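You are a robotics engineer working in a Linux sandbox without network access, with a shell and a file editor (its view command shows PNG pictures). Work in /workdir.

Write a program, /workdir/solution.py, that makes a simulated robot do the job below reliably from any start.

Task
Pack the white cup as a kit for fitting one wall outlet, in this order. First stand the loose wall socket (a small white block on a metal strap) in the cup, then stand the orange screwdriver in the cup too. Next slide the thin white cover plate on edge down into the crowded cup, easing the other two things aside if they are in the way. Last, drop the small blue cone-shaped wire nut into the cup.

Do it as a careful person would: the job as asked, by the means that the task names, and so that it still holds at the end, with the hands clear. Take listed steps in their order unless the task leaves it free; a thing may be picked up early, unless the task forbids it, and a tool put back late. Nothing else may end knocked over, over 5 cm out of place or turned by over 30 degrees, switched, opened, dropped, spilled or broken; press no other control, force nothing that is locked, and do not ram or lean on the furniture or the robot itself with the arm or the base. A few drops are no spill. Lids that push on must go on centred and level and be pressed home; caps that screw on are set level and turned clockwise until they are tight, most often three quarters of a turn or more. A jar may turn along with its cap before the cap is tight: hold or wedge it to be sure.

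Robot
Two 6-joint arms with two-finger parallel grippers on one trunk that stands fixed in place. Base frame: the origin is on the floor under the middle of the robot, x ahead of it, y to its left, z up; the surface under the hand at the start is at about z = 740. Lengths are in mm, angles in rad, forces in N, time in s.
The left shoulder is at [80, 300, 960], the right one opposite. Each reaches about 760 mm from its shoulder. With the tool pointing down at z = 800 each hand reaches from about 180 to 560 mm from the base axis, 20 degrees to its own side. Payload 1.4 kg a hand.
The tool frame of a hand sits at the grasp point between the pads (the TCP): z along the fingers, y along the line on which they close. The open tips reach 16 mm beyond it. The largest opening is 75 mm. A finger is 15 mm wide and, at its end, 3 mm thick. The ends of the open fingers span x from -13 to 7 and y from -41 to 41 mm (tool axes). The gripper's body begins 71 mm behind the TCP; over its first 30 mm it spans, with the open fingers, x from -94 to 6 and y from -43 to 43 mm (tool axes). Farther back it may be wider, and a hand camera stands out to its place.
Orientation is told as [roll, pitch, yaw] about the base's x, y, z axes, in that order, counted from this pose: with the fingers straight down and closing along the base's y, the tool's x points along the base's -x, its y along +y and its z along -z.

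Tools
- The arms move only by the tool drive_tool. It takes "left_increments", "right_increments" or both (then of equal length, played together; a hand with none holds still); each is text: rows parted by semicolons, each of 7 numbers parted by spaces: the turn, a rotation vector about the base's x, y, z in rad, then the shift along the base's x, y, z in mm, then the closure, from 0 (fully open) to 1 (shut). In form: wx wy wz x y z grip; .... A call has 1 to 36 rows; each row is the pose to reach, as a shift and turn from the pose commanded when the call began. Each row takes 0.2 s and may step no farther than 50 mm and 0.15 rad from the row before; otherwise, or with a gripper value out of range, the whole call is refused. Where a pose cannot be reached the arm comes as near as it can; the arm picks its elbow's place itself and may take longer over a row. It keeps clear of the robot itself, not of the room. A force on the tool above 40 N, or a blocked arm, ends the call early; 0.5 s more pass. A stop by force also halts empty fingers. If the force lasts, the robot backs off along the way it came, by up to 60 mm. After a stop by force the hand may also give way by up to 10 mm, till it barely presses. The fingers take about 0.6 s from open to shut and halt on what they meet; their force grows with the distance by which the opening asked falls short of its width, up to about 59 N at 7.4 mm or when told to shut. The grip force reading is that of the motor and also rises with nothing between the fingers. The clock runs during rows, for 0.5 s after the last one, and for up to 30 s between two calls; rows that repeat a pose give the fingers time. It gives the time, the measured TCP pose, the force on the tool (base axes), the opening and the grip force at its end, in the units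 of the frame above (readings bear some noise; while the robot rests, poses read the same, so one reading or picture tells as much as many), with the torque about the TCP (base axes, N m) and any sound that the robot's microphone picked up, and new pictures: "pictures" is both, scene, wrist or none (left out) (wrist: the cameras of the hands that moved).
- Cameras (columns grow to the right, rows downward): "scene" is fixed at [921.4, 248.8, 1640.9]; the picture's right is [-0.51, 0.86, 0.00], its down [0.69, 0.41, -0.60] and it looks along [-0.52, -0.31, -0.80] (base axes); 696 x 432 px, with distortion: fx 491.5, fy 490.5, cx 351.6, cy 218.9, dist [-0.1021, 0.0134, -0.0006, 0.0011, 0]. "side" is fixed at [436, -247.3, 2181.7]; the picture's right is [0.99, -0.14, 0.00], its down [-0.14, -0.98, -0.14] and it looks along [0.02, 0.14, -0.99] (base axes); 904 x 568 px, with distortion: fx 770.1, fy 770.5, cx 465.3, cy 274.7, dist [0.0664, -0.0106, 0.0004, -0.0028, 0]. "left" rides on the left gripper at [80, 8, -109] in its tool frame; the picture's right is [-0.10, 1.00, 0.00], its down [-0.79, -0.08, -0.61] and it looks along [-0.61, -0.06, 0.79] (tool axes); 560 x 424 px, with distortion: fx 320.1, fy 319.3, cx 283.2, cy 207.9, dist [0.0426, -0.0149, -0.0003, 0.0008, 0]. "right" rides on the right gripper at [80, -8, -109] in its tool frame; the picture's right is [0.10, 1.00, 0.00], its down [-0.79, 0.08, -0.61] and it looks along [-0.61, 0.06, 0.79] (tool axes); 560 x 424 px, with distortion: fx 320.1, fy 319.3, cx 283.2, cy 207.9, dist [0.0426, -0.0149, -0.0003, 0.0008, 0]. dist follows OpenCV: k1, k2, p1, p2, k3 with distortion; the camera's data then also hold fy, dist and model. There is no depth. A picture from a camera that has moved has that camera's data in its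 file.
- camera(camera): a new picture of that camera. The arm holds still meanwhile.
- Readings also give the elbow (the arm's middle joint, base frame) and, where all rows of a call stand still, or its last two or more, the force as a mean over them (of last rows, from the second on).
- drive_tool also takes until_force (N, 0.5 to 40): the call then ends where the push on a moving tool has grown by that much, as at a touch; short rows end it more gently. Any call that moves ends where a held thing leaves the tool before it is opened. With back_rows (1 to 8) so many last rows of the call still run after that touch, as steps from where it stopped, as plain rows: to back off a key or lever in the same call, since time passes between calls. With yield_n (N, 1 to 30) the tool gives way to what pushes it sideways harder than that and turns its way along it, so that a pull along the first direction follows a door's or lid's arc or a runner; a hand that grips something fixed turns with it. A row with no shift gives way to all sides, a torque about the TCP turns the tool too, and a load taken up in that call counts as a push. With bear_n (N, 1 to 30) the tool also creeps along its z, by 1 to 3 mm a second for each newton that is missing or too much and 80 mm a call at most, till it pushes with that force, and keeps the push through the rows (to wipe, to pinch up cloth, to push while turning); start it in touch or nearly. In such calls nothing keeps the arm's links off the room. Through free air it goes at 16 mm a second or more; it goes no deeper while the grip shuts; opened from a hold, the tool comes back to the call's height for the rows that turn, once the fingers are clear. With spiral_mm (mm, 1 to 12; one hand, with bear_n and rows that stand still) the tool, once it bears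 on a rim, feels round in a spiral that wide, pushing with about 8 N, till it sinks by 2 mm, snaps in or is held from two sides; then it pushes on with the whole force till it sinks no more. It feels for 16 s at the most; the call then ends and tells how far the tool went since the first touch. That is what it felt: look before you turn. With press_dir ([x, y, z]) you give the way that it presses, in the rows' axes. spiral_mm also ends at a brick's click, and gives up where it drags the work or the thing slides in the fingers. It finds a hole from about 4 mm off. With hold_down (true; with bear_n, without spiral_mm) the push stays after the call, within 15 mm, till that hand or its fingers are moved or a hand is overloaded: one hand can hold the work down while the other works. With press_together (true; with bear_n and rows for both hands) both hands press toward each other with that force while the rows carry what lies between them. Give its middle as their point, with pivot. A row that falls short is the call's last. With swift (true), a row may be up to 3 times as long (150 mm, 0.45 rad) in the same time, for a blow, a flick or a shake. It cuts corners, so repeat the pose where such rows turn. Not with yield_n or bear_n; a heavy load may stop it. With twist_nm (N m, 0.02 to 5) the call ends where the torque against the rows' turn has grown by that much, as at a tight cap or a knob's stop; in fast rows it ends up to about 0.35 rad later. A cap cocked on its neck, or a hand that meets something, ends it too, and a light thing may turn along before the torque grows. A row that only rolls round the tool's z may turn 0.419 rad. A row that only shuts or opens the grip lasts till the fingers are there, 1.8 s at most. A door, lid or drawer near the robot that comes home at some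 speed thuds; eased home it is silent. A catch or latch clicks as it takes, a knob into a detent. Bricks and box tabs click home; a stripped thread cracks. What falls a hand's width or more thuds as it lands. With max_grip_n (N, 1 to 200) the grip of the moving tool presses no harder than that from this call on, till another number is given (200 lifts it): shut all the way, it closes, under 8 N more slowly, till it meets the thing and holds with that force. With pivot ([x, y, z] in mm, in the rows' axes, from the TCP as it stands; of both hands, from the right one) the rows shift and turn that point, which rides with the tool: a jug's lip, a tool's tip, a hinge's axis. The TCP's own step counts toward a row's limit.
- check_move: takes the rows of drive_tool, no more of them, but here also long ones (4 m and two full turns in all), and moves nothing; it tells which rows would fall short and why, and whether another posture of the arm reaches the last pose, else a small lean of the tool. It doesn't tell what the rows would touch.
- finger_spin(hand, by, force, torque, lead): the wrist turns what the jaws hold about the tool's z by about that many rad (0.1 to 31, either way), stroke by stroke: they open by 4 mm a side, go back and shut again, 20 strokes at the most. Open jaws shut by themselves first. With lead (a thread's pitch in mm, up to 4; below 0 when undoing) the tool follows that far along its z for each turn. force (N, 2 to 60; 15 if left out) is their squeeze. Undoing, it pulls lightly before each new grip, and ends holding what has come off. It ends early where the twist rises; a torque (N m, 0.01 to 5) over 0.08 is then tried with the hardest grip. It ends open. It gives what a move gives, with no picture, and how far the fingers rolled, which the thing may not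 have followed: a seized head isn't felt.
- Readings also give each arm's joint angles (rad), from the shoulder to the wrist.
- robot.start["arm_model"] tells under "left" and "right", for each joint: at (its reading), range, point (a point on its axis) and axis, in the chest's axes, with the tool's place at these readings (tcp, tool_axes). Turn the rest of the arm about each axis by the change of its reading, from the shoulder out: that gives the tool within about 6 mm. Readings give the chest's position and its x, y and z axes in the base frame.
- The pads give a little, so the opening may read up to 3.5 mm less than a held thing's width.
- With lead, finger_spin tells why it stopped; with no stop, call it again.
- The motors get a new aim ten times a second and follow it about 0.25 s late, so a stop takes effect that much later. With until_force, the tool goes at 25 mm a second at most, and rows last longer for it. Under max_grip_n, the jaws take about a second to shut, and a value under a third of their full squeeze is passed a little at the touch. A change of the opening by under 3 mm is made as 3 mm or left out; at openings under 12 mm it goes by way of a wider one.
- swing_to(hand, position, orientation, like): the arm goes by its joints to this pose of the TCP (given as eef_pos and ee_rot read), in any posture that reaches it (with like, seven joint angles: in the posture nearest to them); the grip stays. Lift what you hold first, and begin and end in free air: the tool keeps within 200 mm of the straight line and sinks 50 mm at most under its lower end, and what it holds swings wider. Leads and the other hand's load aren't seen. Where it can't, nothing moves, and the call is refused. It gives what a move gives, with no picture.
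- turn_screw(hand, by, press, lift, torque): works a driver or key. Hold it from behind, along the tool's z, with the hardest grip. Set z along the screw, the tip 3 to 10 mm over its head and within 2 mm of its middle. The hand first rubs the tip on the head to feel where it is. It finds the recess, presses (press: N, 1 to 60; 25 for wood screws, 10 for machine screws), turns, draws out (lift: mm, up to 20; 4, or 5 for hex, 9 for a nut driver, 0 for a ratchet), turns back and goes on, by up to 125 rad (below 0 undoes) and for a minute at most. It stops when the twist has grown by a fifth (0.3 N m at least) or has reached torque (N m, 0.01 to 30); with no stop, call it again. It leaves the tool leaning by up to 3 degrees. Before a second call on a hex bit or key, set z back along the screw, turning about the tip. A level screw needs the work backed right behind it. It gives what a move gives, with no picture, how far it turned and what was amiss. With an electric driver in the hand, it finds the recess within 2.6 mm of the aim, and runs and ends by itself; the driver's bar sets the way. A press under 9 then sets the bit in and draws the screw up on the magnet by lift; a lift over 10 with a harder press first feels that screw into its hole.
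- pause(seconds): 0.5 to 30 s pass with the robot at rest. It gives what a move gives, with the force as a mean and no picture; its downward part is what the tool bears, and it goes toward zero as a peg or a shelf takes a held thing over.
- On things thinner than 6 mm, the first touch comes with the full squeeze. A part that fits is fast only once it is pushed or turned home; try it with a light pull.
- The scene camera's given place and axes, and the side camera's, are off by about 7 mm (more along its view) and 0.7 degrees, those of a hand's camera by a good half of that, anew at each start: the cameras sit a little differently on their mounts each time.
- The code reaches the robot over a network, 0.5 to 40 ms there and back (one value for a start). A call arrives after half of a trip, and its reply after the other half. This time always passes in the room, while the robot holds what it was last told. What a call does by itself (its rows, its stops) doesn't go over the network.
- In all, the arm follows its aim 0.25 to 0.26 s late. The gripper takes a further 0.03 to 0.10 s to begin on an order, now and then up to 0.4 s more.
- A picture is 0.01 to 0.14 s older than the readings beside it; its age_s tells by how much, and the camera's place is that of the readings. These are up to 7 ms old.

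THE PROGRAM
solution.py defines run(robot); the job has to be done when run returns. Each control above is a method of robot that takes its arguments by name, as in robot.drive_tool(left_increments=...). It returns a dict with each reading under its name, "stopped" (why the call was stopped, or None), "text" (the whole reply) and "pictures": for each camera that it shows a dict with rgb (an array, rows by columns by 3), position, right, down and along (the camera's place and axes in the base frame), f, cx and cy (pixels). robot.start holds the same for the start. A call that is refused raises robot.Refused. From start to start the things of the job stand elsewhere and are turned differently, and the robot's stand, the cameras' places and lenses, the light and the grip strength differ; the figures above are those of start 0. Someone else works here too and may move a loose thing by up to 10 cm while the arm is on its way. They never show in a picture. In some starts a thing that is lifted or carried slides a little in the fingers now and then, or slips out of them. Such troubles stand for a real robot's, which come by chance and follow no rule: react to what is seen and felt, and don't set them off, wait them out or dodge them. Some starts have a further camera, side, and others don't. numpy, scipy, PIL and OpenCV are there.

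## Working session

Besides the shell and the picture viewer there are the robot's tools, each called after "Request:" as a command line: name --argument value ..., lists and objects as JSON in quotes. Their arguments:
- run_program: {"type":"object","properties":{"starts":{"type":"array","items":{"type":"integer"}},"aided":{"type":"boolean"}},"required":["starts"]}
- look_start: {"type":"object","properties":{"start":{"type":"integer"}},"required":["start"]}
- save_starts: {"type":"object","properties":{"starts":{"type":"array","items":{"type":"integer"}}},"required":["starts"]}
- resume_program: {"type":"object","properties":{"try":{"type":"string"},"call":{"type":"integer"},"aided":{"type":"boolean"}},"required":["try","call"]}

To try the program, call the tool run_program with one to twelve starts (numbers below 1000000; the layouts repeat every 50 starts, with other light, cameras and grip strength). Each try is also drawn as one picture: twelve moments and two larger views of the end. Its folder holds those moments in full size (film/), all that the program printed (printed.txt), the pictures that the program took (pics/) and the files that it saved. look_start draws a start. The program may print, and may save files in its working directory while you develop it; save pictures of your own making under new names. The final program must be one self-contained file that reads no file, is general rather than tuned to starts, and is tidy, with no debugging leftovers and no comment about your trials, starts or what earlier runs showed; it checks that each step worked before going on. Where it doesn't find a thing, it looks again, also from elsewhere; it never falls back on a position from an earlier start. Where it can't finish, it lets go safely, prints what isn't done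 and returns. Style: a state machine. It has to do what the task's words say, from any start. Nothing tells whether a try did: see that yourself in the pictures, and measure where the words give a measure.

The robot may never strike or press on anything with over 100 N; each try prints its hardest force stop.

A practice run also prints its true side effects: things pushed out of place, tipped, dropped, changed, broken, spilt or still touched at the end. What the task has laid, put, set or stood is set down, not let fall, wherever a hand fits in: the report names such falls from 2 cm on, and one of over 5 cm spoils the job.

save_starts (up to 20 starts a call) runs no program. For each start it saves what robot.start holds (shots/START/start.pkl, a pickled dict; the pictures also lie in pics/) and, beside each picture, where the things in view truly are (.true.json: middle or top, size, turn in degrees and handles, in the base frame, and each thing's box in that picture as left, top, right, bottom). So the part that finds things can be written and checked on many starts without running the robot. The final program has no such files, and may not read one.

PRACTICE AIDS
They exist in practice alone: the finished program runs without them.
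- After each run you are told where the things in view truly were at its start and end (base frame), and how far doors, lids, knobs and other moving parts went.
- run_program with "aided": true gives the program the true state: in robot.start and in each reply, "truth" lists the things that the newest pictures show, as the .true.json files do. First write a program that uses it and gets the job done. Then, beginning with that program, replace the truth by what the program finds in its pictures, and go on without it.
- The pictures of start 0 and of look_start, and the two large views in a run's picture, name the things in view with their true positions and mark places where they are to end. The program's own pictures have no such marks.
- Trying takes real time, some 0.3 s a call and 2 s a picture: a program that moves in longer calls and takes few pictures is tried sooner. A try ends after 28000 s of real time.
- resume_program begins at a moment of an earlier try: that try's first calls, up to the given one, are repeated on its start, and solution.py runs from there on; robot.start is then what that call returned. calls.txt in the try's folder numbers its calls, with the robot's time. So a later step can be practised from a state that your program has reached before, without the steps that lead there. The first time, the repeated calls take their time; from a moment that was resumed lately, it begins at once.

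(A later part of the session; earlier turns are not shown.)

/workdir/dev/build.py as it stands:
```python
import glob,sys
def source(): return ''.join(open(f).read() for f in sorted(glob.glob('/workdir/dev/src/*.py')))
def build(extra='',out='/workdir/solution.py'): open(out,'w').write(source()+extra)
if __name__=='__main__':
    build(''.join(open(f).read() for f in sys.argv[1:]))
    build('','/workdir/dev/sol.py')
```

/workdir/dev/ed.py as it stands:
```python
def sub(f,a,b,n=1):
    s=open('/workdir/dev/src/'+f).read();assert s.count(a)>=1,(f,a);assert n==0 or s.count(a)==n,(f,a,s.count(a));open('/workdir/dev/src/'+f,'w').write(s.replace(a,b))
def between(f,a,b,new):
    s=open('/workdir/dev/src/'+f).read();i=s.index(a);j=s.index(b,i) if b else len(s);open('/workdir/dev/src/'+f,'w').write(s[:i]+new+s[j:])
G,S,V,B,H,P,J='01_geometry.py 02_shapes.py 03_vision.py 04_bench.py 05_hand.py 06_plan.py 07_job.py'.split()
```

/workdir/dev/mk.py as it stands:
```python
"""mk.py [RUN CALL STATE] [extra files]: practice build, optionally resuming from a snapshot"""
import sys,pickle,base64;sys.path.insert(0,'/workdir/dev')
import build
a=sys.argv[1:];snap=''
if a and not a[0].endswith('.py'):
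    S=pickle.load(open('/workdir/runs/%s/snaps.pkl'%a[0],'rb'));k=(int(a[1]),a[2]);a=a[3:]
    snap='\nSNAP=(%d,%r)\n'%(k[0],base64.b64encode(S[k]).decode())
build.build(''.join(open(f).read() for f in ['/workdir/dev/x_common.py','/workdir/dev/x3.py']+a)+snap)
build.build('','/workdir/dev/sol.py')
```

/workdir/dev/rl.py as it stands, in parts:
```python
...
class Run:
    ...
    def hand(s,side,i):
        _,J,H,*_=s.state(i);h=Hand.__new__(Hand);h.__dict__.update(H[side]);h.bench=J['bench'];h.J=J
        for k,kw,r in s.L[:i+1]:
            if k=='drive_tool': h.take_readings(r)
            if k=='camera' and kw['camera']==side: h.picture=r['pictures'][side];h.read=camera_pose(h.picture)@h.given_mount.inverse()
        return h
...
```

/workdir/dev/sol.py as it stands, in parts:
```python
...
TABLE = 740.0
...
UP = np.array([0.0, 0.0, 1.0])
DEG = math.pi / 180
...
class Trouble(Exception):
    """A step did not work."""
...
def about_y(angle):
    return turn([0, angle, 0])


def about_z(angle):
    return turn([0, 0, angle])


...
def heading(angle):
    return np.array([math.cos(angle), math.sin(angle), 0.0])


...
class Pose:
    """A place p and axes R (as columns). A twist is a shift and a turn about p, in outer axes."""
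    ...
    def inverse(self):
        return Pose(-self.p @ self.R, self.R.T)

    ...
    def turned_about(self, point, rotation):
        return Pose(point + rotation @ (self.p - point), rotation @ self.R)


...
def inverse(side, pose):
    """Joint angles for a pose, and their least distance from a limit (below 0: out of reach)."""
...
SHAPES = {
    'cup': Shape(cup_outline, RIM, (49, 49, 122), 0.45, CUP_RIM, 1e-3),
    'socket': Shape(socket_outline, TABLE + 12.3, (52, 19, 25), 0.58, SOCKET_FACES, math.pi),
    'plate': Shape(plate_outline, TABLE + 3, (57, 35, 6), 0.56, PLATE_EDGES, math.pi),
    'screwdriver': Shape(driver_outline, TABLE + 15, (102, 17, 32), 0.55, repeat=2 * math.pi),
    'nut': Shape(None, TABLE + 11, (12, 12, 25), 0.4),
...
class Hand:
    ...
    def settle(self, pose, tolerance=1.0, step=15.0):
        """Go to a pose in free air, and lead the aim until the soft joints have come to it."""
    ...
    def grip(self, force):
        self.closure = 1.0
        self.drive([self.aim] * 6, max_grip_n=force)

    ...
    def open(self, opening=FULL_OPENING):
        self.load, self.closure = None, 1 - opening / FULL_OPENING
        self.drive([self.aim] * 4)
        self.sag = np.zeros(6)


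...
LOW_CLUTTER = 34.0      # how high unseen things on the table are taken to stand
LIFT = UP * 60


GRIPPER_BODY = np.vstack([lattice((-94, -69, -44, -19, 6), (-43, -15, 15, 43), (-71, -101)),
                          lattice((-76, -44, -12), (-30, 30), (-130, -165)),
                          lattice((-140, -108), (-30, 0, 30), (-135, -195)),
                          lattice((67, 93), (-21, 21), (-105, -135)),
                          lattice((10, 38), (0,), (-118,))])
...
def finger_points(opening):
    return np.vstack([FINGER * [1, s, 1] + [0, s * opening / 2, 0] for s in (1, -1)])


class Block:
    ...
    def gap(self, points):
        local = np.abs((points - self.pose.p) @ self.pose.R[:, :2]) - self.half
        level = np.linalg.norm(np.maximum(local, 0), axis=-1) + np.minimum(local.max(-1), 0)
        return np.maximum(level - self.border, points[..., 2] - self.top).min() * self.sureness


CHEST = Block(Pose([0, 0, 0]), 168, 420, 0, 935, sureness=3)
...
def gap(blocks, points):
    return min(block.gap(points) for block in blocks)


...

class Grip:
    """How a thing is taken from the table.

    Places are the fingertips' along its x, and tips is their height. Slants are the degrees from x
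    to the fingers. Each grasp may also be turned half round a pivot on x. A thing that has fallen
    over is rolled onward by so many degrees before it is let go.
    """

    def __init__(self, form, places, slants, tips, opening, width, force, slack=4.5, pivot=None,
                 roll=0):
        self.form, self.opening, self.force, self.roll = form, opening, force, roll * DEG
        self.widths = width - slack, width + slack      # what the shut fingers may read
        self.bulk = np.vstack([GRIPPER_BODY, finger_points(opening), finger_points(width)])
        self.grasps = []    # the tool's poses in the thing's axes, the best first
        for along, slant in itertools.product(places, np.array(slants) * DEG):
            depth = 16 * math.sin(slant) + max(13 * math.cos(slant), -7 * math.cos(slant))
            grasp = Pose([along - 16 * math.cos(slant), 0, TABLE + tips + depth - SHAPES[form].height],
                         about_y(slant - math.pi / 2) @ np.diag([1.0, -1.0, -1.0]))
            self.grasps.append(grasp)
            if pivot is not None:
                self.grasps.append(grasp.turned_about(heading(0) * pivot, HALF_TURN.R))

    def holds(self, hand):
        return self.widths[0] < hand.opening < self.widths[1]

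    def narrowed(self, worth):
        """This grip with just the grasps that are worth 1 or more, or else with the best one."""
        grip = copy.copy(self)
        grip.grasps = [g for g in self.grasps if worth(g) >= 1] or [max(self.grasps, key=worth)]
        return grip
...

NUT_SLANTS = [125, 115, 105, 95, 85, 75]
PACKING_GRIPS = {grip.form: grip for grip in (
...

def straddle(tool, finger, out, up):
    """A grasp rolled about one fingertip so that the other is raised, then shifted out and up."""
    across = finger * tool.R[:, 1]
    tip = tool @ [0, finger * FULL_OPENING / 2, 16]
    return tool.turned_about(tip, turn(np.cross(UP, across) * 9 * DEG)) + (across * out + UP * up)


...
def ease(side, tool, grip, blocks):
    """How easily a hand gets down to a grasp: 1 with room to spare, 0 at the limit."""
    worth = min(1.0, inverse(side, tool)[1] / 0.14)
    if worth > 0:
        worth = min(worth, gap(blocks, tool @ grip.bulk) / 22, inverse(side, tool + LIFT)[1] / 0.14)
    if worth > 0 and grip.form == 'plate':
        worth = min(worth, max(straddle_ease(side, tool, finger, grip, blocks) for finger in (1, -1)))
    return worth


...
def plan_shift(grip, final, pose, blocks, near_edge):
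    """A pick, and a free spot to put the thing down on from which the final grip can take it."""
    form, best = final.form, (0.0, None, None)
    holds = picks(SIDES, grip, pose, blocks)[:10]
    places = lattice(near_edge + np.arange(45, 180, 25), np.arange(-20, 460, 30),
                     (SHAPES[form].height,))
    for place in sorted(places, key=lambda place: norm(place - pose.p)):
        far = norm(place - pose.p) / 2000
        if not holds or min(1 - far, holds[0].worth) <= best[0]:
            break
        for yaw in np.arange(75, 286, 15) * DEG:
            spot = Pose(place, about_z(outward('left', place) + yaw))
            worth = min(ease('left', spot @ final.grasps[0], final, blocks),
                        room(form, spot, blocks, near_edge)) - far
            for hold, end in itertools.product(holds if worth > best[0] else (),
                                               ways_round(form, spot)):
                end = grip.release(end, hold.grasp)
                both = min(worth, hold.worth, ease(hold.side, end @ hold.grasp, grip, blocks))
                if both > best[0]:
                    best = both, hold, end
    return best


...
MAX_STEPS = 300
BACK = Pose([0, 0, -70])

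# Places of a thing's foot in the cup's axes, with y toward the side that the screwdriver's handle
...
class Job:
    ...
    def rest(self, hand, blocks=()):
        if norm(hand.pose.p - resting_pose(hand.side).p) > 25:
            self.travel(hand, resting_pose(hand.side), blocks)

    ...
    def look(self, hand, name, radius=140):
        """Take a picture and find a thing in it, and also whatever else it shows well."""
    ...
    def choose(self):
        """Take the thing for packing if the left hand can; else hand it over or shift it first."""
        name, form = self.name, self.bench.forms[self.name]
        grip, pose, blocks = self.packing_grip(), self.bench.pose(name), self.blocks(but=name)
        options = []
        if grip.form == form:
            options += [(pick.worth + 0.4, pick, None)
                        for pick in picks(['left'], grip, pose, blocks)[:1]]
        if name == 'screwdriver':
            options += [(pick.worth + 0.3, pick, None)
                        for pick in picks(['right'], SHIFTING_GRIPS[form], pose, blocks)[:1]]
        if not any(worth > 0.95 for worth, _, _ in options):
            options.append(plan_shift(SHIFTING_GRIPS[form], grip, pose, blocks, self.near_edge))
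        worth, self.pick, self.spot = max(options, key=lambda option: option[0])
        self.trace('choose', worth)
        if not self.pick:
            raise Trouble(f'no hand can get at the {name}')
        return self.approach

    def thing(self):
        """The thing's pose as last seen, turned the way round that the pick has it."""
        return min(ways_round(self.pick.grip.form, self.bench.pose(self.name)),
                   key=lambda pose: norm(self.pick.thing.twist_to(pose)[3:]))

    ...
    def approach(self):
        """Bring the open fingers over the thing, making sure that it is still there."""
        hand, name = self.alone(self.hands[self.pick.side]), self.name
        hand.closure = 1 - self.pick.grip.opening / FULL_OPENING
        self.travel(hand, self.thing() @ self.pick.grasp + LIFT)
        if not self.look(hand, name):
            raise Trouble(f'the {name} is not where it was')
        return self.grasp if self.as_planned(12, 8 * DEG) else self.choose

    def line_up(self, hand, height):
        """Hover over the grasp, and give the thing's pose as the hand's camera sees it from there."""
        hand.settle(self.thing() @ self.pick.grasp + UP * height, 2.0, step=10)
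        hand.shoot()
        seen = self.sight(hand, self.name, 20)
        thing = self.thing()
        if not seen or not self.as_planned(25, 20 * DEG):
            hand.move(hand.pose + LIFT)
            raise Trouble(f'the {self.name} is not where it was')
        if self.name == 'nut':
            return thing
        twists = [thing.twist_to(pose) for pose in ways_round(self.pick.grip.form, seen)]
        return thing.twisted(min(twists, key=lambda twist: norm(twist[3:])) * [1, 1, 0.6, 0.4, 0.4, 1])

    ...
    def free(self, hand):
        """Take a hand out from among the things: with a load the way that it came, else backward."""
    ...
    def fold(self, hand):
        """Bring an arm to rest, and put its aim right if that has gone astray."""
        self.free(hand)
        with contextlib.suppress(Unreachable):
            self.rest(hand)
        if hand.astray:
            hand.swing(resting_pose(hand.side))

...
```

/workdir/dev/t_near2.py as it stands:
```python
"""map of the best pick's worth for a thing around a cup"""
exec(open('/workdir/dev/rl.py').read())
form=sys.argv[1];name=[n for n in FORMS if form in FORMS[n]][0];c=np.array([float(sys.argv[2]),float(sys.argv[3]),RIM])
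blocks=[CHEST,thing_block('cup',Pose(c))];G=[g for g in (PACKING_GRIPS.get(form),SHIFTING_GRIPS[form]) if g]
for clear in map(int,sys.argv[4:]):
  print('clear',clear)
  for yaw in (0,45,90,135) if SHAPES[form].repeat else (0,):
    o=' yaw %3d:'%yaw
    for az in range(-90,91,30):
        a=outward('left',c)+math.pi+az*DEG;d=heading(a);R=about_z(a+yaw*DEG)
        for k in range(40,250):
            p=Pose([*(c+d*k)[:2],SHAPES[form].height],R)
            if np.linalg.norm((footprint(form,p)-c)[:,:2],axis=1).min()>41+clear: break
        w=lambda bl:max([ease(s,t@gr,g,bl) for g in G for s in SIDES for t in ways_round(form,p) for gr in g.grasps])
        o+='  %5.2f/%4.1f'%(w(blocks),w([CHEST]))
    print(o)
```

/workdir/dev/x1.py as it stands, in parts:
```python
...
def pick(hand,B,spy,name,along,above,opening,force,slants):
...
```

```bash
cd /workdir; python3 - <<'E'
exec(open('dev/ed.py').read())
between(P,'class Grip:','    def holds(','''class Grip:
    """How a thing is taken from the table.

    Places are the fingertips' along its x, and tips is their height. Slants are the degrees from x
    to the fingers, and turns are those of the whole grasp about an upright pivot on x. A thing that
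    has fallen over is rolled onward by so many degrees before it is let go.
    """

    def __init__(self, form, places, slants, tips, opening, width, force, slack=4.5,
                 turns=(0,), pivot=0, roll=0):
        self.form, self.opening, self.force, self.roll = form, opening, force, roll * DEG
        self.widths = width - slack, width + slack      # what the shut fingers may read
        self.bulk = np.vstack([GRIPPER_BODY, finger_points(opening), finger_points(width)])
        self.grasps = []    # the tool's poses in the thing's axes, the best first
        for along, slant, yaw in itertools.product(places, np.array(slants) * DEG, turns):
            depth = 16 * math.sin(slant) + max(13 * math.cos(slant), -7 * math.cos(slant))
            grasp = Pose([along - 16 * math.cos(slant), 0, TABLE + tips + depth - SHAPES[form].height],
                         about_y(slant - math.pi / 2) @ np.diag([1.0, -1.0, -1.0]))
            self.grasps.append(grasp.turned_about(heading(0) * pivot, about_z(yaw * DEG)))
        self.grasps.sort(key=lambda grasp: round(abs(grasp.R[0, 1]), 2))

''')
between(P,'NUT_SLANTS =','def straddle(','''NUT_SLANTS = [125, 115, 105, 95, 85, 75, 133, 65, 55]
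PACKING_GRIPS = {grip.form: grip for grip in (
    Grip('socket', [-45.5], [62, 65, 58, 68, 71], tips=6, opening=45, width=17.5, force=30),
    Grip('screwdriver', [-59], [76, 72, 80, 84], tips=2.5, opening=56, width=32, force=45),
    Grip('plate', [-48], [66, 70, 62, 74], tips=0, opening=75, width=69.5, force=30),
    Grip('nut', [0], NUT_SLANTS, tips=2, opening=40, width=17, force=20, slack=11),
    Grip('nut on its side', [0], NUT_SLANTS, tips=-1, opening=40, width=17, force=20, slack=12,
         turns=range(0, 180, 15)))}
SHIFTING_GRIPS = {grip.form: grip for grip in (
    Grip('socket', [0], [90, 100, 80, 110, 70, 120, 130], tips=3, opening=60, width=33, force=35),
    Grip('socket on its side', [-24], [90, 80, 100, 70, 60],
         tips=12, opening=42, width=23, force=35, turns=(0, 180), roll=58),
    Grip('socket face down', [-24], [90, 80, 100, 70, 60],
         tips=9, opening=50, width=34, force=35, roll=74),
    Grip('screwdriver', [-7], [90, 100, 80, 110, 120],
         tips=2.5, opening=48, width=25, force=45, turns=(0, 180), pivot=-7),
    Grip('plate', [0, 42, -42], [90, 100, 80, 110, 120], tips=0, opening=75, width=69.5, force=30),
    PACKING_GRIPS['nut'], PACKING_GRIPS['nut on its side'])}


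''')
sub(P,'''                both = min(worth, hold.worth, ease(hold.side, end @ hold.grasp, grip, blocks))
''','''                both = min(worth, hold.worth, ease(hold.side, end @ hold.grasp, grip, blocks),
                           CHEST.gap(end @ hold.grasp @ BACK @ grip.bulk) / 22)
''')
sub(P,'LIFT = UP * 60\n\n\n','LIFT = UP * 60\nBACK = Pose([0, 0, -70])\n\n')
sub(J,'BACK = Pose([0, 0, -70])\n','')
sub(J,'''        if not any(worth > 0.95 for worth, _, _ in options):
            options.append(plan_shift(SHIFTING_GRIPS[form], grip, pose, blocks, self.near_edge))
''','''        if not any(worth > 0.95 for worth, _, _ in options):
            options.append(plan_shift(SHIFTING_GRIPS[form], grip, pose, blocks, self.near_edge))
        if grip.form == form and not any(worth > 0.3 for worth, _, _ in options):
            options.append(plan_shift(PACKING_GRIPS[form], grip, pose, blocks, self.near_edge))
''')
sub(J,'''        if not self.look(hand, name):
            raise Trouble(f'the {name} is not where it was')
''','''        if not self.pick.grip.roll and not self.look(hand, name):
            raise Trouble(f'the {name} is not where it was')
''')
sub(J,'''        """Hover over the grasp, and give the thing's pose as the hand's camera sees it from there."""
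        hand.settle(self.thing() @ self.pick.grasp + UP * height, 2.0, step=10)
''','''        """Hover over the grasp, and give the thing's pose as the hand's camera sees it from there.

        The dark back of a fallen socket is lost in the hand's shadow, so its last sighting stands.
        """
        hand.settle(self.thing() @ self.pick.grasp + UP * height, 2.0, step=10)
        if self.pick.grip.roll:
            return self.thing()
''')
sub(J,'''        self.free(hand)
        with contextlib.suppress(Unreachable):
            self.rest(hand)
''','''        for step in (self.free, self.rest):
            with contextlib.suppress(Unreachable):
                step(hand)
''')
E
grep -n "HALF_TURN" dev/src/*.py | cut -c1-120; python3 dev/mk.py >/dev/null; for f in "nut on its side"; do echo "== $f"; python3 dev/t_near2.py "$f" 520 200 1 8 20 40; done; python3 dev/t_near2.py "nut" 520 200 1 8 20 40
```

```text
dev/src/01_geometry.py:131:HALF_TURN = Pose(R=about_z(math.pi))
dev/src/06_plan.py:210:    return [pose] if SHAPES[form].repeat > math.pi else [pose, pose @ HALF_TURN]
== nut on its side
clear 1
 yaw   0:   0.05/ 1.0   0.05/ 1.0  -0.01/ 1.0  -0.02/ 1.0  -0.01/ 1.0   0.05/ 1.0   0.06/ 1.0
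 yaw  45:   0.15/ 1.0   0.18/ 1.0   0.04/ 1.0  -0.03/ 1.0   0.04/ 1.0   0.18/ 1.0   0.15/ 1.0
 yaw  90:  -0.02/ 1.0  -0.09/ 1.0  -0.01/ 1.0  -0.02/ 1.0  -0.01/ 1.0  -0.00/ 1.0  -0.02/ 1.0
 yaw 135:   0.15/ 1.0   0.18/ 1.0   0.04/ 1.0  -0.03/ 1.0   0.04/ 1.0   0.18/ 1.0   0.15/ 1.0
clear 8
 yaw   0:   0.33/ 1.0   0.36/ 1.0   0.12/ 1.0  -0.04/ 1.0   0.12/ 1.0   0.36/ 1.0   0.38/ 1.0
 yaw  45:   0.47/ 1.0   0.49/ 1.0   0.17/ 1.0   0.00/ 1.0   0.17/ 1.0   0.49/ 1.0   0.47/ 1.0
 yaw  90:   0.20/ 1.0   0.22/ 1.0   0.06/ 1.0  -0.04/ 1.0   0.04/ 1.0   0.22/ 1.0   0.20/ 1.0
 yaw 135:   0.47/ 1.0   0.49/ 1.0   0.17/ 1.0   0.00/ 1.0   0.17/ 1.0   0.49/ 1.0   0.47/ 1.0
clear 20
 yaw   0:   0.86/ 1.0   0.90/ 1.0   0.54/ 1.0   0.40/ 1.0   0.54/ 1.0   0.90/ 1.0   0.83/ 1.0
 yaw  45:   0.89/ 1.0   1.00/ 1.0   0.67/ 1.0   0.54/ 1.0   0.67/ 1.0   1.00/ 1.0   0.89/ 1.0
 yaw  90:   0.74/ 1.0   0.72/ 1.0   0.36/ 1.0   0.23/ 1.0   0.36/ 1.0   0.76/ 1.0   0.74/ 1.0
 yaw 135:   0.89/ 1.0   1.00/ 1.0   0.67/ 1.0   0.54/ 1.0   0.67/ 1.0   1.00/ 1.0   0.89/ 1.0
clear 40
 yaw   0:   1.00/ 1.0   1.00/ 1.0   1.00/ 1.0   1.00/ 1.0   1.00/ 1.0   1.00/ 1.0   1.00/ 1.0
 yaw  45:   1.00/ 1.0   1.00/ 1.0   1.00/ 1.0   1.00/ 1.0   1.00/ 1.0   1.00/ 1.0   1.00/ 1.0
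 yaw  90:   1.00/ 1.0   1.00/ 1.0   1.00/ 1.0   1.00/ 1.0   1.00/ 1.0   1.00/ 1.0   1.00/ 1.0
 yaw 135:   1.00/ 1.0   1.00/ 1.0   1.00/ 1.0   1.00/ 1.0   1.00/ 1.0   1.00/ 1.0   1.00/ 1.0
clear 1
 yaw   0:  -0.02/ 1.0   0.03/ 1.0  -0.04/ 1.0  -0.06/ 1.0  -0.00/ 1.0   0.03/ 1.0  -0.02/ 1.0
clear 8
 yaw   0:   0.27/ 1.0   0.34/ 1.0   0.20/ 1.0  -0.04/ 1.0   0.05/ 1.0   0.34/ 1.0   0.34/ 1.0
clear 20
 yaw   0:   0.79/ 1.0   0.88/ 1.0   0.67/ 1.0   0.34/ 1.0   0.57/ 1.0   0.88/ 1.0   0.81/ 1.0
clear 40
 yaw   0:   1.00/ 1.0   1.00/ 1.0   1.00/ 1.0   1.00/ 1.0   1.00/ 1.0   1.00/ 1.0   1.00/ 1.0
```

```bash
cd /workdir; python3 - <<'E'
exec(open('dev/ed.py').read())
sub(P,"gap(blocks, tool @ grip.bulk) / 22, inverse(side, tool + LIFT)[1] / 0.14)","(gap(blocks, tool @ grip.bulk) + LEEWAY) / 25,\n                    inverse(side, tool + LIFT)[1] / 0.14)")
sub(P,"LIFT = UP * 60\n","LEEWAY = 3.0            # how much larger than they are the obstacles are drawn\nLIFT = UP * 60\n")
sub(P,"        self.grasps.sort(key=lambda grasp: round(abs(grasp.R[0, 1]), 2))\n","        self.grasps.sort(key=lambda grasp: round(abs(grasp.R[0, 1]), 2))    # square ones first\n")
E
cat dev/mk.py; python3 dev/mk.py 031_start36 223 locate
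```

```text
"""mk.py [RUN CALL STATE] [extra files]: practice build, optionally resuming from a snapshot"""
import sys,pickle,base64;sys.path.insert(0,'/workdir/dev')
import build
a=sys.argv[1:];snap=''
if a and not a[0].endswith('.py'):
    S=pickle.load(open('/workdir/runs/%s/snaps.pkl'%a[0],'rb'));k=(int(a[1]),a[2]);a=a[3:]
    snap='\nSNAP=(%d,%r)\n'%(k[0],base64.b64encode(S[k]).decode())
build.build(''.join(open(f).read() for f in ['/workdir/dev/x_common.py','/workdir/dev/x3.py']+a)+snap)
build.build('','/workdir/dev/sol.py')
```

Request:
resume_program --try "031_start36" --call 223 --aided true

```text
start 36: the program ran to its end; ended at 456 s after 31 calls; force stops 0; side effects: none; picture: runs/032_start36/film.png
truly, at the start (base frame, mm): unfitted wall receptacle middle [482.0, 450.0, 752.0], turned 130.0 degrees; wash cup top [482.0, 147.0, 744.0], turned 179.0 degrees; cross screwdriver middle [338.0, -37.0, 755.0], turned -109.0 degrees; outlet cover plate middle [356.0, 124.0, 743.0], turned -79.0 degrees; wire nut middle [372.0, 216.0, 752.0], turned 110.0 degrees; laser level switch middle [574.0, -389.0, 841.0], turned to -0.0 degrees (shut 0.0, open 44.0); laser level middle [580.0, -400.0, 787.0], turned -75.0 degrees; stud finder middle [420.0, -580.0, 756.0], turned 70.0 degrees; stud finder switch middle [405.0, -620.0, 778.0], turned to -0.0 degrees (shut 0.0, open 44.0); flagging tape middle [460.0, 11.0, 755.0], turned -90.0 degrees; electrical box middle [580.0, -580.0, 775.0], turned -40.0 degrees; nine-volt battery middle [650.0, 550.0, 748.0], turned -77.0 degrees
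truly, at the end (base frame, mm): unfitted wall receptacle middle [510.0, 134.0, 796.0], turned 69.0 degrees; wash cup top [489.0, 142.0, 744.0], turned -175.0 degrees; cross screwdriver middle [504.0, 153.0, 833.0], turned -110.0 degrees; outlet cover plate middle [482.0, 143.0, 801.0], turned -108.0 degrees; wire nut middle [466.0, 138.0, 750.0], turned 158.0 degrees; laser level switch middle [574.0, -389.0, 841.0], turned to -0.0 degrees (shut 0.0, open 44.0); pendulum lock middle [539.0, -390.0, 787.0], turned to -0.0 degrees (shut 0.0, open 44.0); stud finder middle [420.0, -580.0, 756.0], turned 70.0 degrees; laser level middle [580.0, -400.0, 787.0], turned -75.0 degrees; stud finder switch middle [405.0, -620.0, 778.0], turned to -0.0 degrees (shut 0.0, open 44.0); brush cup middle [489.0, 142.0, 795.0], turned -175.0 degrees; electrical box middle [580.0, -580.0, 775.0], turned -40.0 degrees; wire nut middle [654.0, 374.0, 755.0], turned -97.0 degrees
truly, parts that move: laser level switch turns from 0 (shut) to 44 (open) degrees: -0 at the start, -0 to -0 on the way, -0 at the end; stud finder switch turns from 0 (shut) to 44 (open) degrees: -0 at the start, -0 to -0 on the way, -0 at the end; voltage pen switch turns from 0 (shut) to 44 (open) degrees: -0 at the start, -0 to -0 on the way, -0 at the end; battery cover turns from 0 (shut) to 110 (open) degrees: -0 at the start, -0 to -0 on the way, -0 at the end; pendulum lock turns from 0 (shut) to 44 (open) degrees: -0 at the start, -0 to -0 on the way, -0 at the end
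The cup is packed.
```

```bash
cd /workdir; cut -c1-150 runs/032_start36/trace.txt | head -30; python3 dev/mk.py 031_start38 222 locate
```

```text
223   406s locate nut
      #2 see nut on its side 0.80/1.00  pre [  29.  -106.5   -5. ] err [ 3.2 -1.9]
225   410s choose nut
      #2 choose 0.85 ('left', array([ 0., 11.,  9.]), 90) None
225   410s approach nut
      #4 see nut on its side 0.86/1.00  pre [ 3.5 -4.9  0. ] err [ 5.  -4.3]
227   412s grasp nut
      #7 see nut on its side 0.87/1.00  pre [ 4.5 -3.5  0. ] err [ 6.3 -5. ]
      #12 at grasp off [-1.8 -0.5 -2.9] z 3.3 [-4.2, 3.4, 7.5]
      #13 gripped 24.9 19.3
237   423s carry nut
240   431s align nut
      #19 see cup 0.64/0.94  pre [-0.5 -1.9 -1.4] err [ 4.7 -1.3]
      #22 hover foot [-13 -15 144] mid [-13 -15 144] cup err [4.9 0.4]  | nut [-15 -14 144] t96 | pla [-7 -2 57] t91 | scr [10 16 89] t92 h[ 10  43 13
245   443s drop_nut nut
      #23 down foot [-24  -5 123] mid [-24  -5 123] cup err [4.9 0.4]  | nut [-26  -7 123] t96 | pla [-7 -2 57] t91 | scr [10 16 89] t92 h[ 10  43 138
249   450s inspect nut
      #28 see cup 0.71/0.94  pre [-1.1 -0.7  0.1] err [ 4.3 -2.2]
      #28 see cup 0.70/0.94  pre [-0.5  0.1  0. ] err [ 4.2 -2.2]
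      #28 inspect None cup err [ 4.7 -0.5]  | nut [-20 -12   6] t101 | pla [-7 -2 57] t91 | scr [10 16 89] t92 h[ 10  43 138] b91 | soc [22  0 52] t86
251   452s survey nut
254   456s finish 
The cup is packed.
```

Request:
resume_program --try "031_start38" --call 222 --aided true

```text
start 38: the program ran to its end; ended at 468 s after 29 calls; force stops 0; side effects: none; picture: runs/033_start38/film.png
truly, at the start (base frame, mm): unfitted wall receptacle middle [411.0, 223.0, 752.0], turned -90.0 degrees; wash cup top [562.0, 122.0, 744.0], turned -63.0 degrees; cross screwdriver middle [318.0, -368.0, 755.0], turned -88.0 degrees; outlet cover plate middle [359.0, 50.0, 743.0], turned 15.0 degrees; wire nut middle [434.0, 116.0, 752.0], turned 145.0 degrees; laser level switch middle [524.0, -389.0, 841.0], turned to -0.0 degrees (shut 0.0, open 44.0); laser level middle [530.0, -400.0, 787.0], turned -75.0 degrees; flagging tape middle [410.0, -88.0, 755.0], turned -90.0 degrees; wire nut middle [604.0, 374.0, 755.0], turned -97.0 degrees; brush cup middle [562.0, 122.0, 795.0], turned -63.0 degrees; wire nut middle [632.0, 342.0, 755.0], turned -87.0 degrees; wire nut middle [660.0, 311.0, 755.0], turned -171.0 degrees; wire nut middle [604.0, 469.0, 755.0], turned -180.0 degrees; wire nut middle [632.0, 438.0, 755.0], turned -175.0 degrees; parts tray middle [660.0, 390.0, 754.0], turned -90.0 degrees; stud finder middle [370.0, -580.0, 756.0], turned 70.0 degrees
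truly, at the end (base frame, mm): unfitted wall receptacle middle [586.0, 111.0, 796.0], turned 68.0 degrees; wash cup top [566.0, 119.0, 744.0], turned -59.0 degrees; cross screwdriver middle [583.0, 130.0, 833.0], turned -113.0 degrees; outlet cover plate middle [560.0, 121.0, 801.0], turned 69.0 degrees; wire nut middle [545.0, 114.0, 750.0], turned -17.0 degrees; laser level switch middle [524.0, -389.0, 841.0], turned to -0.0 degrees (shut 0.0, open 44.0); pendulum lock middle [489.0, -390.0, 787.0], turned to -0.0 degrees (shut 0.0, open 44.0); laser level middle [530.0, -400.0, 787.0], turned -75.0 degrees; stud finder middle [370.0, -580.0, 756.0], turned 70.0 degrees; stud finder switch middle [355.0, -620.0, 778.0], turned to -0.0 degrees (shut 0.0, open 44.0); flagging tape middle [410.0, -88.0, 755.0], turned -90.0 degrees; wire nut middle [604.0, 374.0, 755.0], turned -97.0 degrees; electrical box middle [530.0, -580.0, 775.0], turned -40.0 degrees; wire nut middle [604.0, 469.0, 755.0], turned -180.0 degrees; wire nut middle [632.0, 342.0, 755.0], turned -87.0 degrees; brush cup middle [566.0, 119.0, 795.0], turned -59.0 degrees
truly, parts that move: laser level switch turns from 0 (shut) to 44 (open) degrees: -0 at the start, -0 to -0 on the way, -0 at the end; stud finder switch turns from 0 (shut) to 44 (open) degrees: -0 at the start, -0 to -0 on the way, -0 at the end; voltage pen switch turns from 0 (shut) to 44 (open) degrees: -0 at the start, -0 to -0 on the way, -0 at the end; label dial turns from 0 (shut) to 120 (open) degrees: 0 at the start, 0 to 0 on the way, 0 at the end; print button slides from 0 (shut) to 3 (open) mm: -0 at the start, -0 to -0 on the way, -0 at the end; pendulum lock turns from 0 (shut) to 44 (open) degrees: -0 at the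 start, -0 to -0 on the way, -0 at the end
The cup is packed.
```

```bash
cd /workdir; cut -c1-130 runs/033_start38/trace.txt | head -12; python3 dev/mk.py 031_start31 45 locate
```

```text
222   414s locate nut
      #2 see nut on its side 0.85/1.00  pre [ 23.4 -30.2  -5. ] err [-1. -0.]
224   418s choose nut
      #2 choose 0.66 ('left', array([-8., -5., 14.]), 60) None
224   418s approach nut
      #4 see nut on its side 0.76/1.00  pre [ 2.7 -1.7  0. ] err [ 0.9 -1.2]
226   422s grasp nut
      #6 see nut on its side 0.77/1.00  pre [1.5 1.7 0. ] err [ 1.5 -0.6]
      #8 at grasp off [-1.6 -0.5  0.3] z -1.2 [-0.3, -0.9, 0.8]
      #9 gripped 15.1 15.8
232   432s carry nut
235   443s align nut
```

Request:
resume_program --try "031_start31" --call 45 --aided true

```text
start 31: the program ran to its end; ended at 487 s after 214 calls; force stops 0; side effects: none; picture: runs/034_start31/film.png
truly, at the start (base frame, mm): unfitted wall receptacle middle [351.0, 385.0, 752.0], turned -120.0 degrees; wash cup top [569.0, 266.0, 744.0], turned -170.0 degrees; cross screwdriver middle [425.0, -211.0, 755.0], turned 3.0 degrees; outlet cover plate middle [365.0, 181.0, 743.0], turned -69.0 degrees; wire nut middle [433.0, 321.0, 752.0], turned 122.0 degrees; brush cup middle [569.0, 266.0, 795.0], turned -170.0 degrees; laser level switch middle [574.0, -389.0, 841.0], turned to -0.0 degrees (shut 0.0, open 44.0); laser level middle [580.0, -400.0, 787.0], turned -75.0 degrees; wire nut middle [654.0, 374.0, 755.0], turned -97.0 degrees; stud finder middle [420.0, -580.0, 756.0], turned 70.0 degrees; wire nut middle [682.0, 342.0, 755.0], turned -87.0 degrees; flagging tape middle [460.0, -8.0, 755.0], turned -90.0 degrees; wire nut middle [654.0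, 469.0, 755.0], turned -180.0 degrees; wire nut middle [710.0, 311.0, 755.0], turned -171.0 degrees; wire nut middle [682.0, 438.0, 755.0], turned -175.0 degrees; electrical box middle [580.0, -580.0, 775.0], turned -40.0 degrees
truly, at the end (base frame, mm): unfitted wall receptacle middle [602.0, 263.0, 795.0], turned 82.0 degrees; wash cup top [580.0, 265.0, 744.0], turned -166.0 degrees; cross screwdriver middle [593.0, 280.0, 833.0], turned -96.0 degrees; outlet cover plate middle [574.0, 266.0, 801.0], turned 87.0 degrees; laser level switch middle [574.0, -389.0, 841.0], turned to -0.0 degrees (shut 0.0, open 44.0); pendulum lock middle [539.0, -390.0, 787.0], turned to -0.0 degrees (shut 0.0, open 44.0); stud finder middle [420.0, -580.0, 756.0], turned 70.0 degrees; laser level middle [580.0, -400.0, 787.0], turned -75.0 degrees; stud finder switch middle [405.0, -620.0, 778.0], turned to -0.0 degrees (shut 0.0, open 44.0); brush cup middle [580.0, 265.0, 795.0], turned -166.0 degrees; electrical box middle [580.0, -580.0, 775.0], turned -40.0 degrees; wire nut middle [654.0, 374.0, 755.0], turned -97.0 degrees; wire nut middle [654.0, 469.0, 755.0], turned -180.0 degrees
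truly, parts that move: laser level switch turns from 0 (shut) to 44 (open) degrees: -0 at the start, -0 to -0 on the way, -0 at the end; pendulum lock turns from 0 (shut) to 44 (open) degrees: -0 at the start, -0 to -0 on the way, -0 at the end; voltage pen switch turns from 0 (shut) to 44 (open) degrees: -0 at the start, -0 to -0 on the way, -0 at the end; stud finder switch turns from 0 (shut) to 44 (open) degrees: -0 at the start, -0 to -0 on the way, -0 at the end
   STOP 34 stopped in row 5 (left hand): the held thing left the tool; the commanded pose is now the measured one
Setback: the socket slipped out of the left hand
The cup is packed.
```

```bash
cd /workdir; sed -e 's/cup err/ce/; s/  */ /g; s/\[ /[/g' runs/034_start31/trace.txt | cut -c1-130 | grep -v "see cup\|see plate\|see nut\|see screw" | head -64; python3 dev/verify.py 034_start31; cat dev/verify.py
```

```text
 45 86s locate socket
 #2 MISS socket 140 ['0.57 socket face down', '0.57 socket face down']
 #4 MISS socket 140 ['0.39 socket face down', '0.31 socket']
 49 94s survey socket
 #9 see socket face down 0.64/1.00 pre [2.9 15.5 -0.4] err [-1.4 -0.5]
 54 119s choose socket
 #9 choose 0.96 ('left', array([-27., 0., 15.]), 80) [364.9 310. 771.2]
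 54 119s approach socket
 55 126s grasp socket
 #14 at grasp off [0.8 1.6 -0.7] z 0.8 [0.8, 0.3, 2.2]
 #15 gripped 32.5 31.3
 61 134s shift socket
 #22 shifted off [-1. 1.7 -0.1] z -1.6 [-0.1, -1.2, -0.7]
 69 146s locate socket
 #26 see socket 0.86/1.00 pre [-45.5 11.2 0.1] err [-3.1 1.1]
 71 151s choose socket
 #26 choose 1.39 ('left', array([-53., 0., 14.]), 62) None
 71 151s approach socket
 #28 see socket 0.79/1.00 pre [-1.6 -1. 0.6] err [-3.8 0.4]
 73 158s grasp socket
 #30 see socket 0.80/0.92 pre [-0.6 -0.7 0.1] err [-3.7 0.1]
 #32 at grasp off [1.5 1.9 1.2] z -0.3 [-3.3, -2.0, 2.4]
 #33 gripped 17.1 26.9
 STOP 34 stopped in row 5 (left hand): the held thing left the tool; the commanded pose is now the measured one
Setback: the socket slipped out of the left hand
 79 168s recover socket
 82 174s locate socket
 #39 see socket 0.82/1.00 pre [3.8 0.5 -1.6] err [-2.9 0.7]
 84 176s choose socket
 #39 choose 1.39 ('left', array([-53., 0., 14.]), 62) None
 84 176s approach socket
 #41 see socket 0.77/1.00 pre [-0.7 -0.4 0.3] err [-3.4 0.6]
 86 181s grasp socket
 #43 see socket 0.79/0.92 pre [-0.3 -0.2 0.6] err [-3.4 0.4]
 #49 at grasp off [-0.4 -0.8 0.5] z -0.7 [-1.7, -0.4, 2.7]
 #50 gripped 17.1 26.5
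 96 194s carry socket
101 202s align socket
 #58 watch 0.68/0.88 [-0.3 -0.1 -1. ] [0.8 0.5 5.6] mid [11.5 0.2 187.6] lean -0.1 ce [0.6 0.2] | soc [10 0 187] t91
 #63 hover foot [4 -1 128] mid [11 -1 180] ce [0.6 0.2] | soc [9 1 180] t91
108 216s stand_socket socket
 #66 h16 foot [8 -1 16] mid [18 -1 67] ce [0.6 0.2] | soc [18 1 66] t87
 #67 h-3 foot [18 -3 1] mid [27 -3 52] ce [-5.4 -1.2] | soc [22 -1 52] t88
 #67 down foot [18 -3 1] mid [27 -3 52] ce [-5.4 -1.2] | soc [22 -1 52] t88
115 227s inspect socket
 #72 inspect 0.71/0.29 mid [25. -1. 52.] lean [2. -2.] ce [1.6 -0. ] | soc [22 -2 52] t87
117 229s locate screwdriver
120 237s choose screwdriver
 #75 choose 1.28 ('right', array([-7., -0., 4.]), 90) None
120 237s approach screwdriver
122 242s grasp screwdriver
 #83 at grasp off [-1.4 0.4 -1.3] z 1.3 [-1.8, -0.3, 0.8]
 #84 gripped 26.7 43.2
130 252s hand_over screwdriver
 #90 meet 0.65/0.84 [-5.4 -0.1 1.5] [0. 8.3 0.5] est c [25.4 2. 83.6] slant 83.9 TRUE c [34. -0.6 84.6] slant 74.8
 #92 meet 0.55/0.78 [1.1 -0.1 2.2] [-0. -6.7 0.1] est c [56.5 0.1 52.2] slant 69.5 TRUE c [63.8 -2.5 52.1] slant 67.2
 #95 gripped 31.0 41.8
143 284s carry screwdriver
146 292s align screwdriver
 #103 watch 0.52/0.58 [-7.5 0.6 0.9] [0. 1.2 -0.1] mid [-26.8 -0.2 235. ] lean 1.3 ce [3.1 0.3] | scr [-24 -2 230] t88 h[-26 -2 28
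 #107 hover foot [-18 0 128] mid [-18 0 230] ce [3.1 0.3] | scr [-14 -1 224] t87 h[-18 -1 280] b-176 | soc [22 -2 52] t87
152 304s stand_screwdriver screwdriver
 #110 h14 foot [-8 -24 13] mid [5 16 106] ce [3.1 0.3] | scr [10 13 100] t95 h[14 35 152] b81 | soc [22 -2 52] t87
 #111 h-1 foot [-5 -28 5] mid [8 18 96] ce [2.1 0.2] | scr [12 14 90] t95 h[15 39 140] b83 | soc [22 -2 52] t87
034_start31 cup moved 11 | soc r22 z51 t86 | scr r20 z89 t95 | pla r6 z57 t91 | nut r24 z6 t101
"""verify.py RUN...: last true places relative to the cup"""
exec(open('/workdir/dev/rl.py').read())
for run in sys.argv[1:]:
    R=Run(run);n=len(R.L)-1;c=R.truth(n,'cup');c0=R.truth(3,'cup');cp=np.array(c.get('top',c.get('centre')))[:2];o='%s cup moved %.0f'%(run,norm(cp-np.array(c0.get('top',c0.get('centre')))[:2]))
    for m in ORDER:
        t=R.truth(n,m);when=max(i for i in range(n+1) if any(x is t for x in R.L[i][2].get('truth') or []))
        o+=' | %s r%.0f z%.0f t%s'%(m[:3],norm(t['centre'][:2]-cp),t['centre'][2]-744,t.get('tilt'))+(' (-%d)'%(n-when) if n-when>4 else '')
    print(o)
```

```bash
cd /workdir; cat dev/build.py; cat dev/src/01_geometry.py; awk 'length>100{print FILENAME":"FNR": "length}' dev/src/*.py; python3 -m pyflakes --version; python3 -m pycodestyle --version
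```

```text
import glob,sys
def source(): return ''.join(open(f).read() for f in sorted(glob.glob('/workdir/dev/src/*.py')))
def build(extra='',out='/workdir/solution.py'): open(out,'w').write(source()+extra)
if __name__=='__main__':
    build(''.join(open(f).read() for f in sys.argv[1:]))
    build('','/workdir/dev/sol.py')
"""Pack a cup with a wall socket, a screwdriver, a cover plate and a wire nut.

Things are found by fitting their outlines to the camera pictures. Each fit also refines a model
of the arm's own errors, so that the hands go where the things truly are. The left hand packs the
cup; the right hand fetches the screwdriver and hands it over. The socket and the screwdriver are
leant against the cup's far wall, the plate goes down across the middle, and the nut drops into
the near half. The job is a state machine (class Job). Lengths are in mm, angles in rad.
"""
import contextlib
import copy
import itertools
import math

import cv2
import numpy as np

TABLE = 740.0
RIM = TABLE + 110.0
FLOOR = TABLE + 4.0
UP = np.array([0.0, 0.0, 1.0])
DEG = math.pi / 180
SIDES = {'left': 1, 'right': -1}


class Trouble(Exception):
    """A step did not work."""
    weight = 1


class Unreachable(Trouble):
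    """An arm could not take a pose."""


class Blocked(Trouble):
    """A thing did not go down into the cup, and each try may push the cup a little."""
    weight = 3


class Missing(Trouble):
    """A search of the whole bench did not find a thing."""
    weight = 5


# ------------------------------------------------------------------------------------ geometry

def turn(vector):
    return cv2.Rodrigues(np.array(vector, float))[0]


def turn_vector(rotation):
    return cv2.Rodrigues(np.array(rotation, float))[0].ravel()


def about_x(angle):
    return turn([angle, 0, 0])


def about_y(angle):
    return turn([0, angle, 0])


def about_z(angle):
    return turn([0, 0, angle])


def norm(vector):
    return float(np.linalg.norm(vector))


def heading(angle):
    return np.array([math.cos(angle), math.sin(angle), 0.0])


def bearing(vector):
    return math.atan2(vector[1], vector[0])


def lattice(xs, ys, zs):
    return np.array(list(itertools.product(xs, ys, zs)), float)


def skew(v):
    return np.array([[0, -v[2], v[1]], [v[2], 0, -v[0]], [-v[1], v[0], 0]])


class Pose:
    """A place p and axes R (as columns). A twist is a shift and a turn about p, in outer axes."""

    def __init__(self, p=(0, 0, 0), R=np.eye(3)):
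        self.p = np.array(p, float)
        self.R = np.array(R, float)

    def __matmul__(self, other):
        if isinstance(other, Pose):
            return Pose(self.p + self.R @ other.p, self.R @ other.R)
        return np.asarray(other, float) @ self.R.T + self.p

    def __add__(self, shift):
        return Pose(self.p + shift, self.R)

    def __sub__(self, shift):
        return Pose(self.p - shift, self.R)

    def inverse(self):
        return Pose(-self.p @ self.R, self.R.T)

    def twisted(self, twist):
        return Pose(self.p + twist[:3], turn(twist[3:]) @ self.R)

    def twist_to(self, other):
        return np.r_[other.p - self.p, turn_vector(other.R @ self.R.T)]

    def turned_about(self, point, rotation):
        return Pose(point + rotation @ (self.p - point), rotation @ self.R)


def line(start, end, step, angle):
    """Even steps from one pose to another, none over this length and angle."""
    twist = start.twist_to(end)
    count = max(1, math.ceil(max(norm(twist[:3]) / step, norm(twist[3:]) / angle)))
    return [start.twisted(twist * k / count) for k in range(1, count + 1)]


def carry_twist(origin, point):
    """The matrix that restates a twist about origin as one about point."""
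    matrix = np.eye(6)
    matrix[:3, 3:] = -skew(point - origin)
    return matrix


HALF_TURN = Pose(R=about_z(math.pi))
FINGERS_DOWN = np.diag([-1.0, 1.0, -1.0])


def tool_axes(yaw, pitch=0.0):
    """Fingers that close level, pitched from straight down toward the heading yaw."""
    return about_z(yaw) @ about_y(-pitch) @ FINGERS_DOWN


# ---------------------------------------------------------------------------------- kinematics

JOINT_RANGE = np.array([[-2.583, 3.019], [-1.536, 2.059], [0.035, 3.054],
                        [-1.536, 1.536], [0.035, 3.107], [-2.059, 2.059]])
UPPER_ARM = 264.0
FOREARM = math.hypot(245, 60)
FOREARM_BEND = math.atan2(60, 245)
SQUARE_POSTURE = np.array([0, 0, math.pi / 2, 0, math.pi / 2, 0])
SQUARE_AXES = np.array([[0.0, 0, 1], [0, 1, 0], [-1, 0, 0]])


def shoulder(side):
    return np.array([60.0, 300.0 * SIDES[side], 919.0])


def outward(side, point):
    """The heading from an arm's first joint to a point."""
    return bearing(point - shoulder(side))


def forward(side, joints):
    """The tool's pose at these joint angles, with each joint's place and axis."""
    s = SIDES[side]
    points = np.array([[60, 0, 919], [80, 0, 960], [80, 0, 1224], [325, 0, 1284], [399, 0, 1284],
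                       [434.3, 0, 1284], [565.3, 0, 1240]]) + [0, 300 * s, 0]
    axes = np.array([[0, 0, -s], [0, 1, 0], [0, 1, 0], [0, 1, 0], [0, 0, -s], [-s, 0, 0]], float)
    tool = SQUARE_AXES
    for i, change in enumerate(joints - SQUARE_POSTURE):
        rotation = turn(axes[i] * change)
        points[i + 1:] = (points[i + 1:] - points[i]) @ rotation.T + points[i]
        axes[i + 1:] = axes[i + 1:] @ rotation.T
        tool = rotation @ tool
    return Pose(points[6], tool), points[:6], axes


def inverse(side, pose):
    """Joint angles for a pose, and their least distance from a limit (below 0: out of reach)."""
    s = SIDES[side]
    wrist = pose @ [-44, 0, -166.3] - shoulder(side)
    azimuth = bearing(wrist)
    local = about_z(-azimuth) @ pose.R
    pitch = math.atan2(-local[2, 2], local[0, 2])
    yaw = math.asin(max(-1.0, min(1.0, local[1, 2])))
    out = math.hypot(wrist[0], wrist[1]) - 20 - 74 * math.cos(pitch)
    up = wrist[2] - 41 + 74 * math.sin(pitch)
    cosine = (out * out + up * up - UPPER_ARM ** 2 - FOREARM ** 2) / (2 * UPPER_ARM * FOREARM)
    elbow = math.acos(max(-1.0, min(1.0, cosine)))
    lift = math.atan2(up, out) + math.atan2(FOREARM * math.sin(elbow),
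                                            UPPER_ARM + FOREARM * math.cos(elbow))
    bend = math.remainder(pitch + lift - elbow - FOREARM_BEND, 2 * math.pi)
    rest = (about_y(pitch) @ about_z(yaw) @ SQUARE_AXES).T @ local
    joints = np.array([-s * azimuth, math.pi / 2 - lift, elbow + FOREARM_BEND, bend,
                       math.pi / 2 - s * yaw, -s * bearing(rest[:, 0])])
    if abs(cosine) > 1:
        return joints, 1 - abs(cosine)
    return joints, min(elbow / 2, (joints - JOINT_RANGE[:, 0]).min(),
                       (JOINT_RANGE[:, 1] - joints).min())


def jacobian(tool, points, axes):
    return np.vstack([np.cross(axes, tool.p - points).T, axes.T])


def droop(tool, points, axes):
    """How far each joint gives under the arm's weight, up to a common factor."""
    weights = [((points[1] + points[2]) / 2, 1.2), ((points[2] + points[3]) / 2, 1.0),
               (points[4], 0.45), (points[5], 0.35), (tool @ [-20, 0, -70], 0.7)]
    torques = [sum(np.cross(at - points[j], -UP * mass) for at, mass in weights[j - 1:]) @ axes[j]
               for j in range(1, 6)]
    return np.r_[0, torques] * [0, 1, 1, 4, 4, 4] * 0.00981 * DEG
dev/src/02_shapes.py:21: 101
dev/src/03_vision.py:70: 101
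dev/src/03_vision.py:376: 101
dev/src/05_hand.py:24: 102
dev/src/06_plan.py:153: 103
dev/src/06_plan.py:221: 102
dev/src/07_job.py:82: 103
dev/src/07_job.py:208: 104
dev/src/07_job.py:354: 103
dev/src/07_job.py:357: 102
dev/src/07_job.py:433: 102
dev/src/07_job.py:528: 101
dev/src/07_job.py:556: 102
dev/src/07_job.py:563: 103
dev/src/07_job.py:597: 101
dev/src/07_job.py:600: 102
python3.13: No module named pyflakes
python3.13: No module named pycodestyle
```

```bash
cd /workdir; for f in dev/src/*.py; do awk 'length>100{print FILENAME":"FNR": "$0}' $f; done | cut -c9-
```

```text
02_shapes.py:21:     return np.c_[np.c_[cos, sin, zero] * radius + centre, -sin, cos, zero, zero + sign, zero + plane]
03_vision.py:70:         mask, hull = np.zeros_like(self.clear), cv2.convexHull(self.project(points).astype(np.int32))
03_vision.py:376:     """Fit a thing in a hand that is seen from the side: where it was gripped, unless it has slid."""
05_hand.py:24:         return self.pose @ [[x, a * y, b * z] for x, y, z in slices for a in (-1, 1) for b in (-1, 1)]
06_plan.py:153:             grasp = Pose([along - 16 * math.cos(slant), 0, TABLE + tips + depth - SHAPES[form].height],
06_plan.py:221:         worth = min(worth, max(straddle_ease(side, tool, finger, grip, blocks) for finger in (1, -1)))
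07_job.py:82:         """What a picture shows of a thing, the best first. After a setback it may have fallen over."""
07_job.py:208:         """Bring the right hand's camera to where it sees the cup and the room over it from the side."""
07_job.py:354:         return thing.twisted(min(twists, key=lambda twist: norm(twist[3:])) * [1, 1, 0.6, 0.4, 0.4, 1])
07_job.py:357:         """Get the fingers down on both sides of the plate: one slides up to its edge, then the other.
07_job.py:433:             seen = find_in_fingers(left.own_view(), 'screwdriver', left.pose.inverse() @ thing, aside)
07_job.py:528:         """Stand the screwdriver across the cup, in front of the socket, with its neck on the rim."""
07_job.py:556:         self.left.move(*(self.standing(foot + shift) for shift in ([0, 0, 4], [8, 0, 8], [0, 0, 12])),
07_job.py:563:         self.left.settle(self.standing((-25, -4, 123) if top[0] > -11 else (2, -21, 123)), 1.5, step=8)
07_job.py:597:         """Take a hand out from among the things: with a load the way that it came, else backward."""
07_job.py:600:         way, backward = [], [hand.pose @ Pose([0, 0, -back]) + UP * back / 4 for back in (30, 60, 90)]
```

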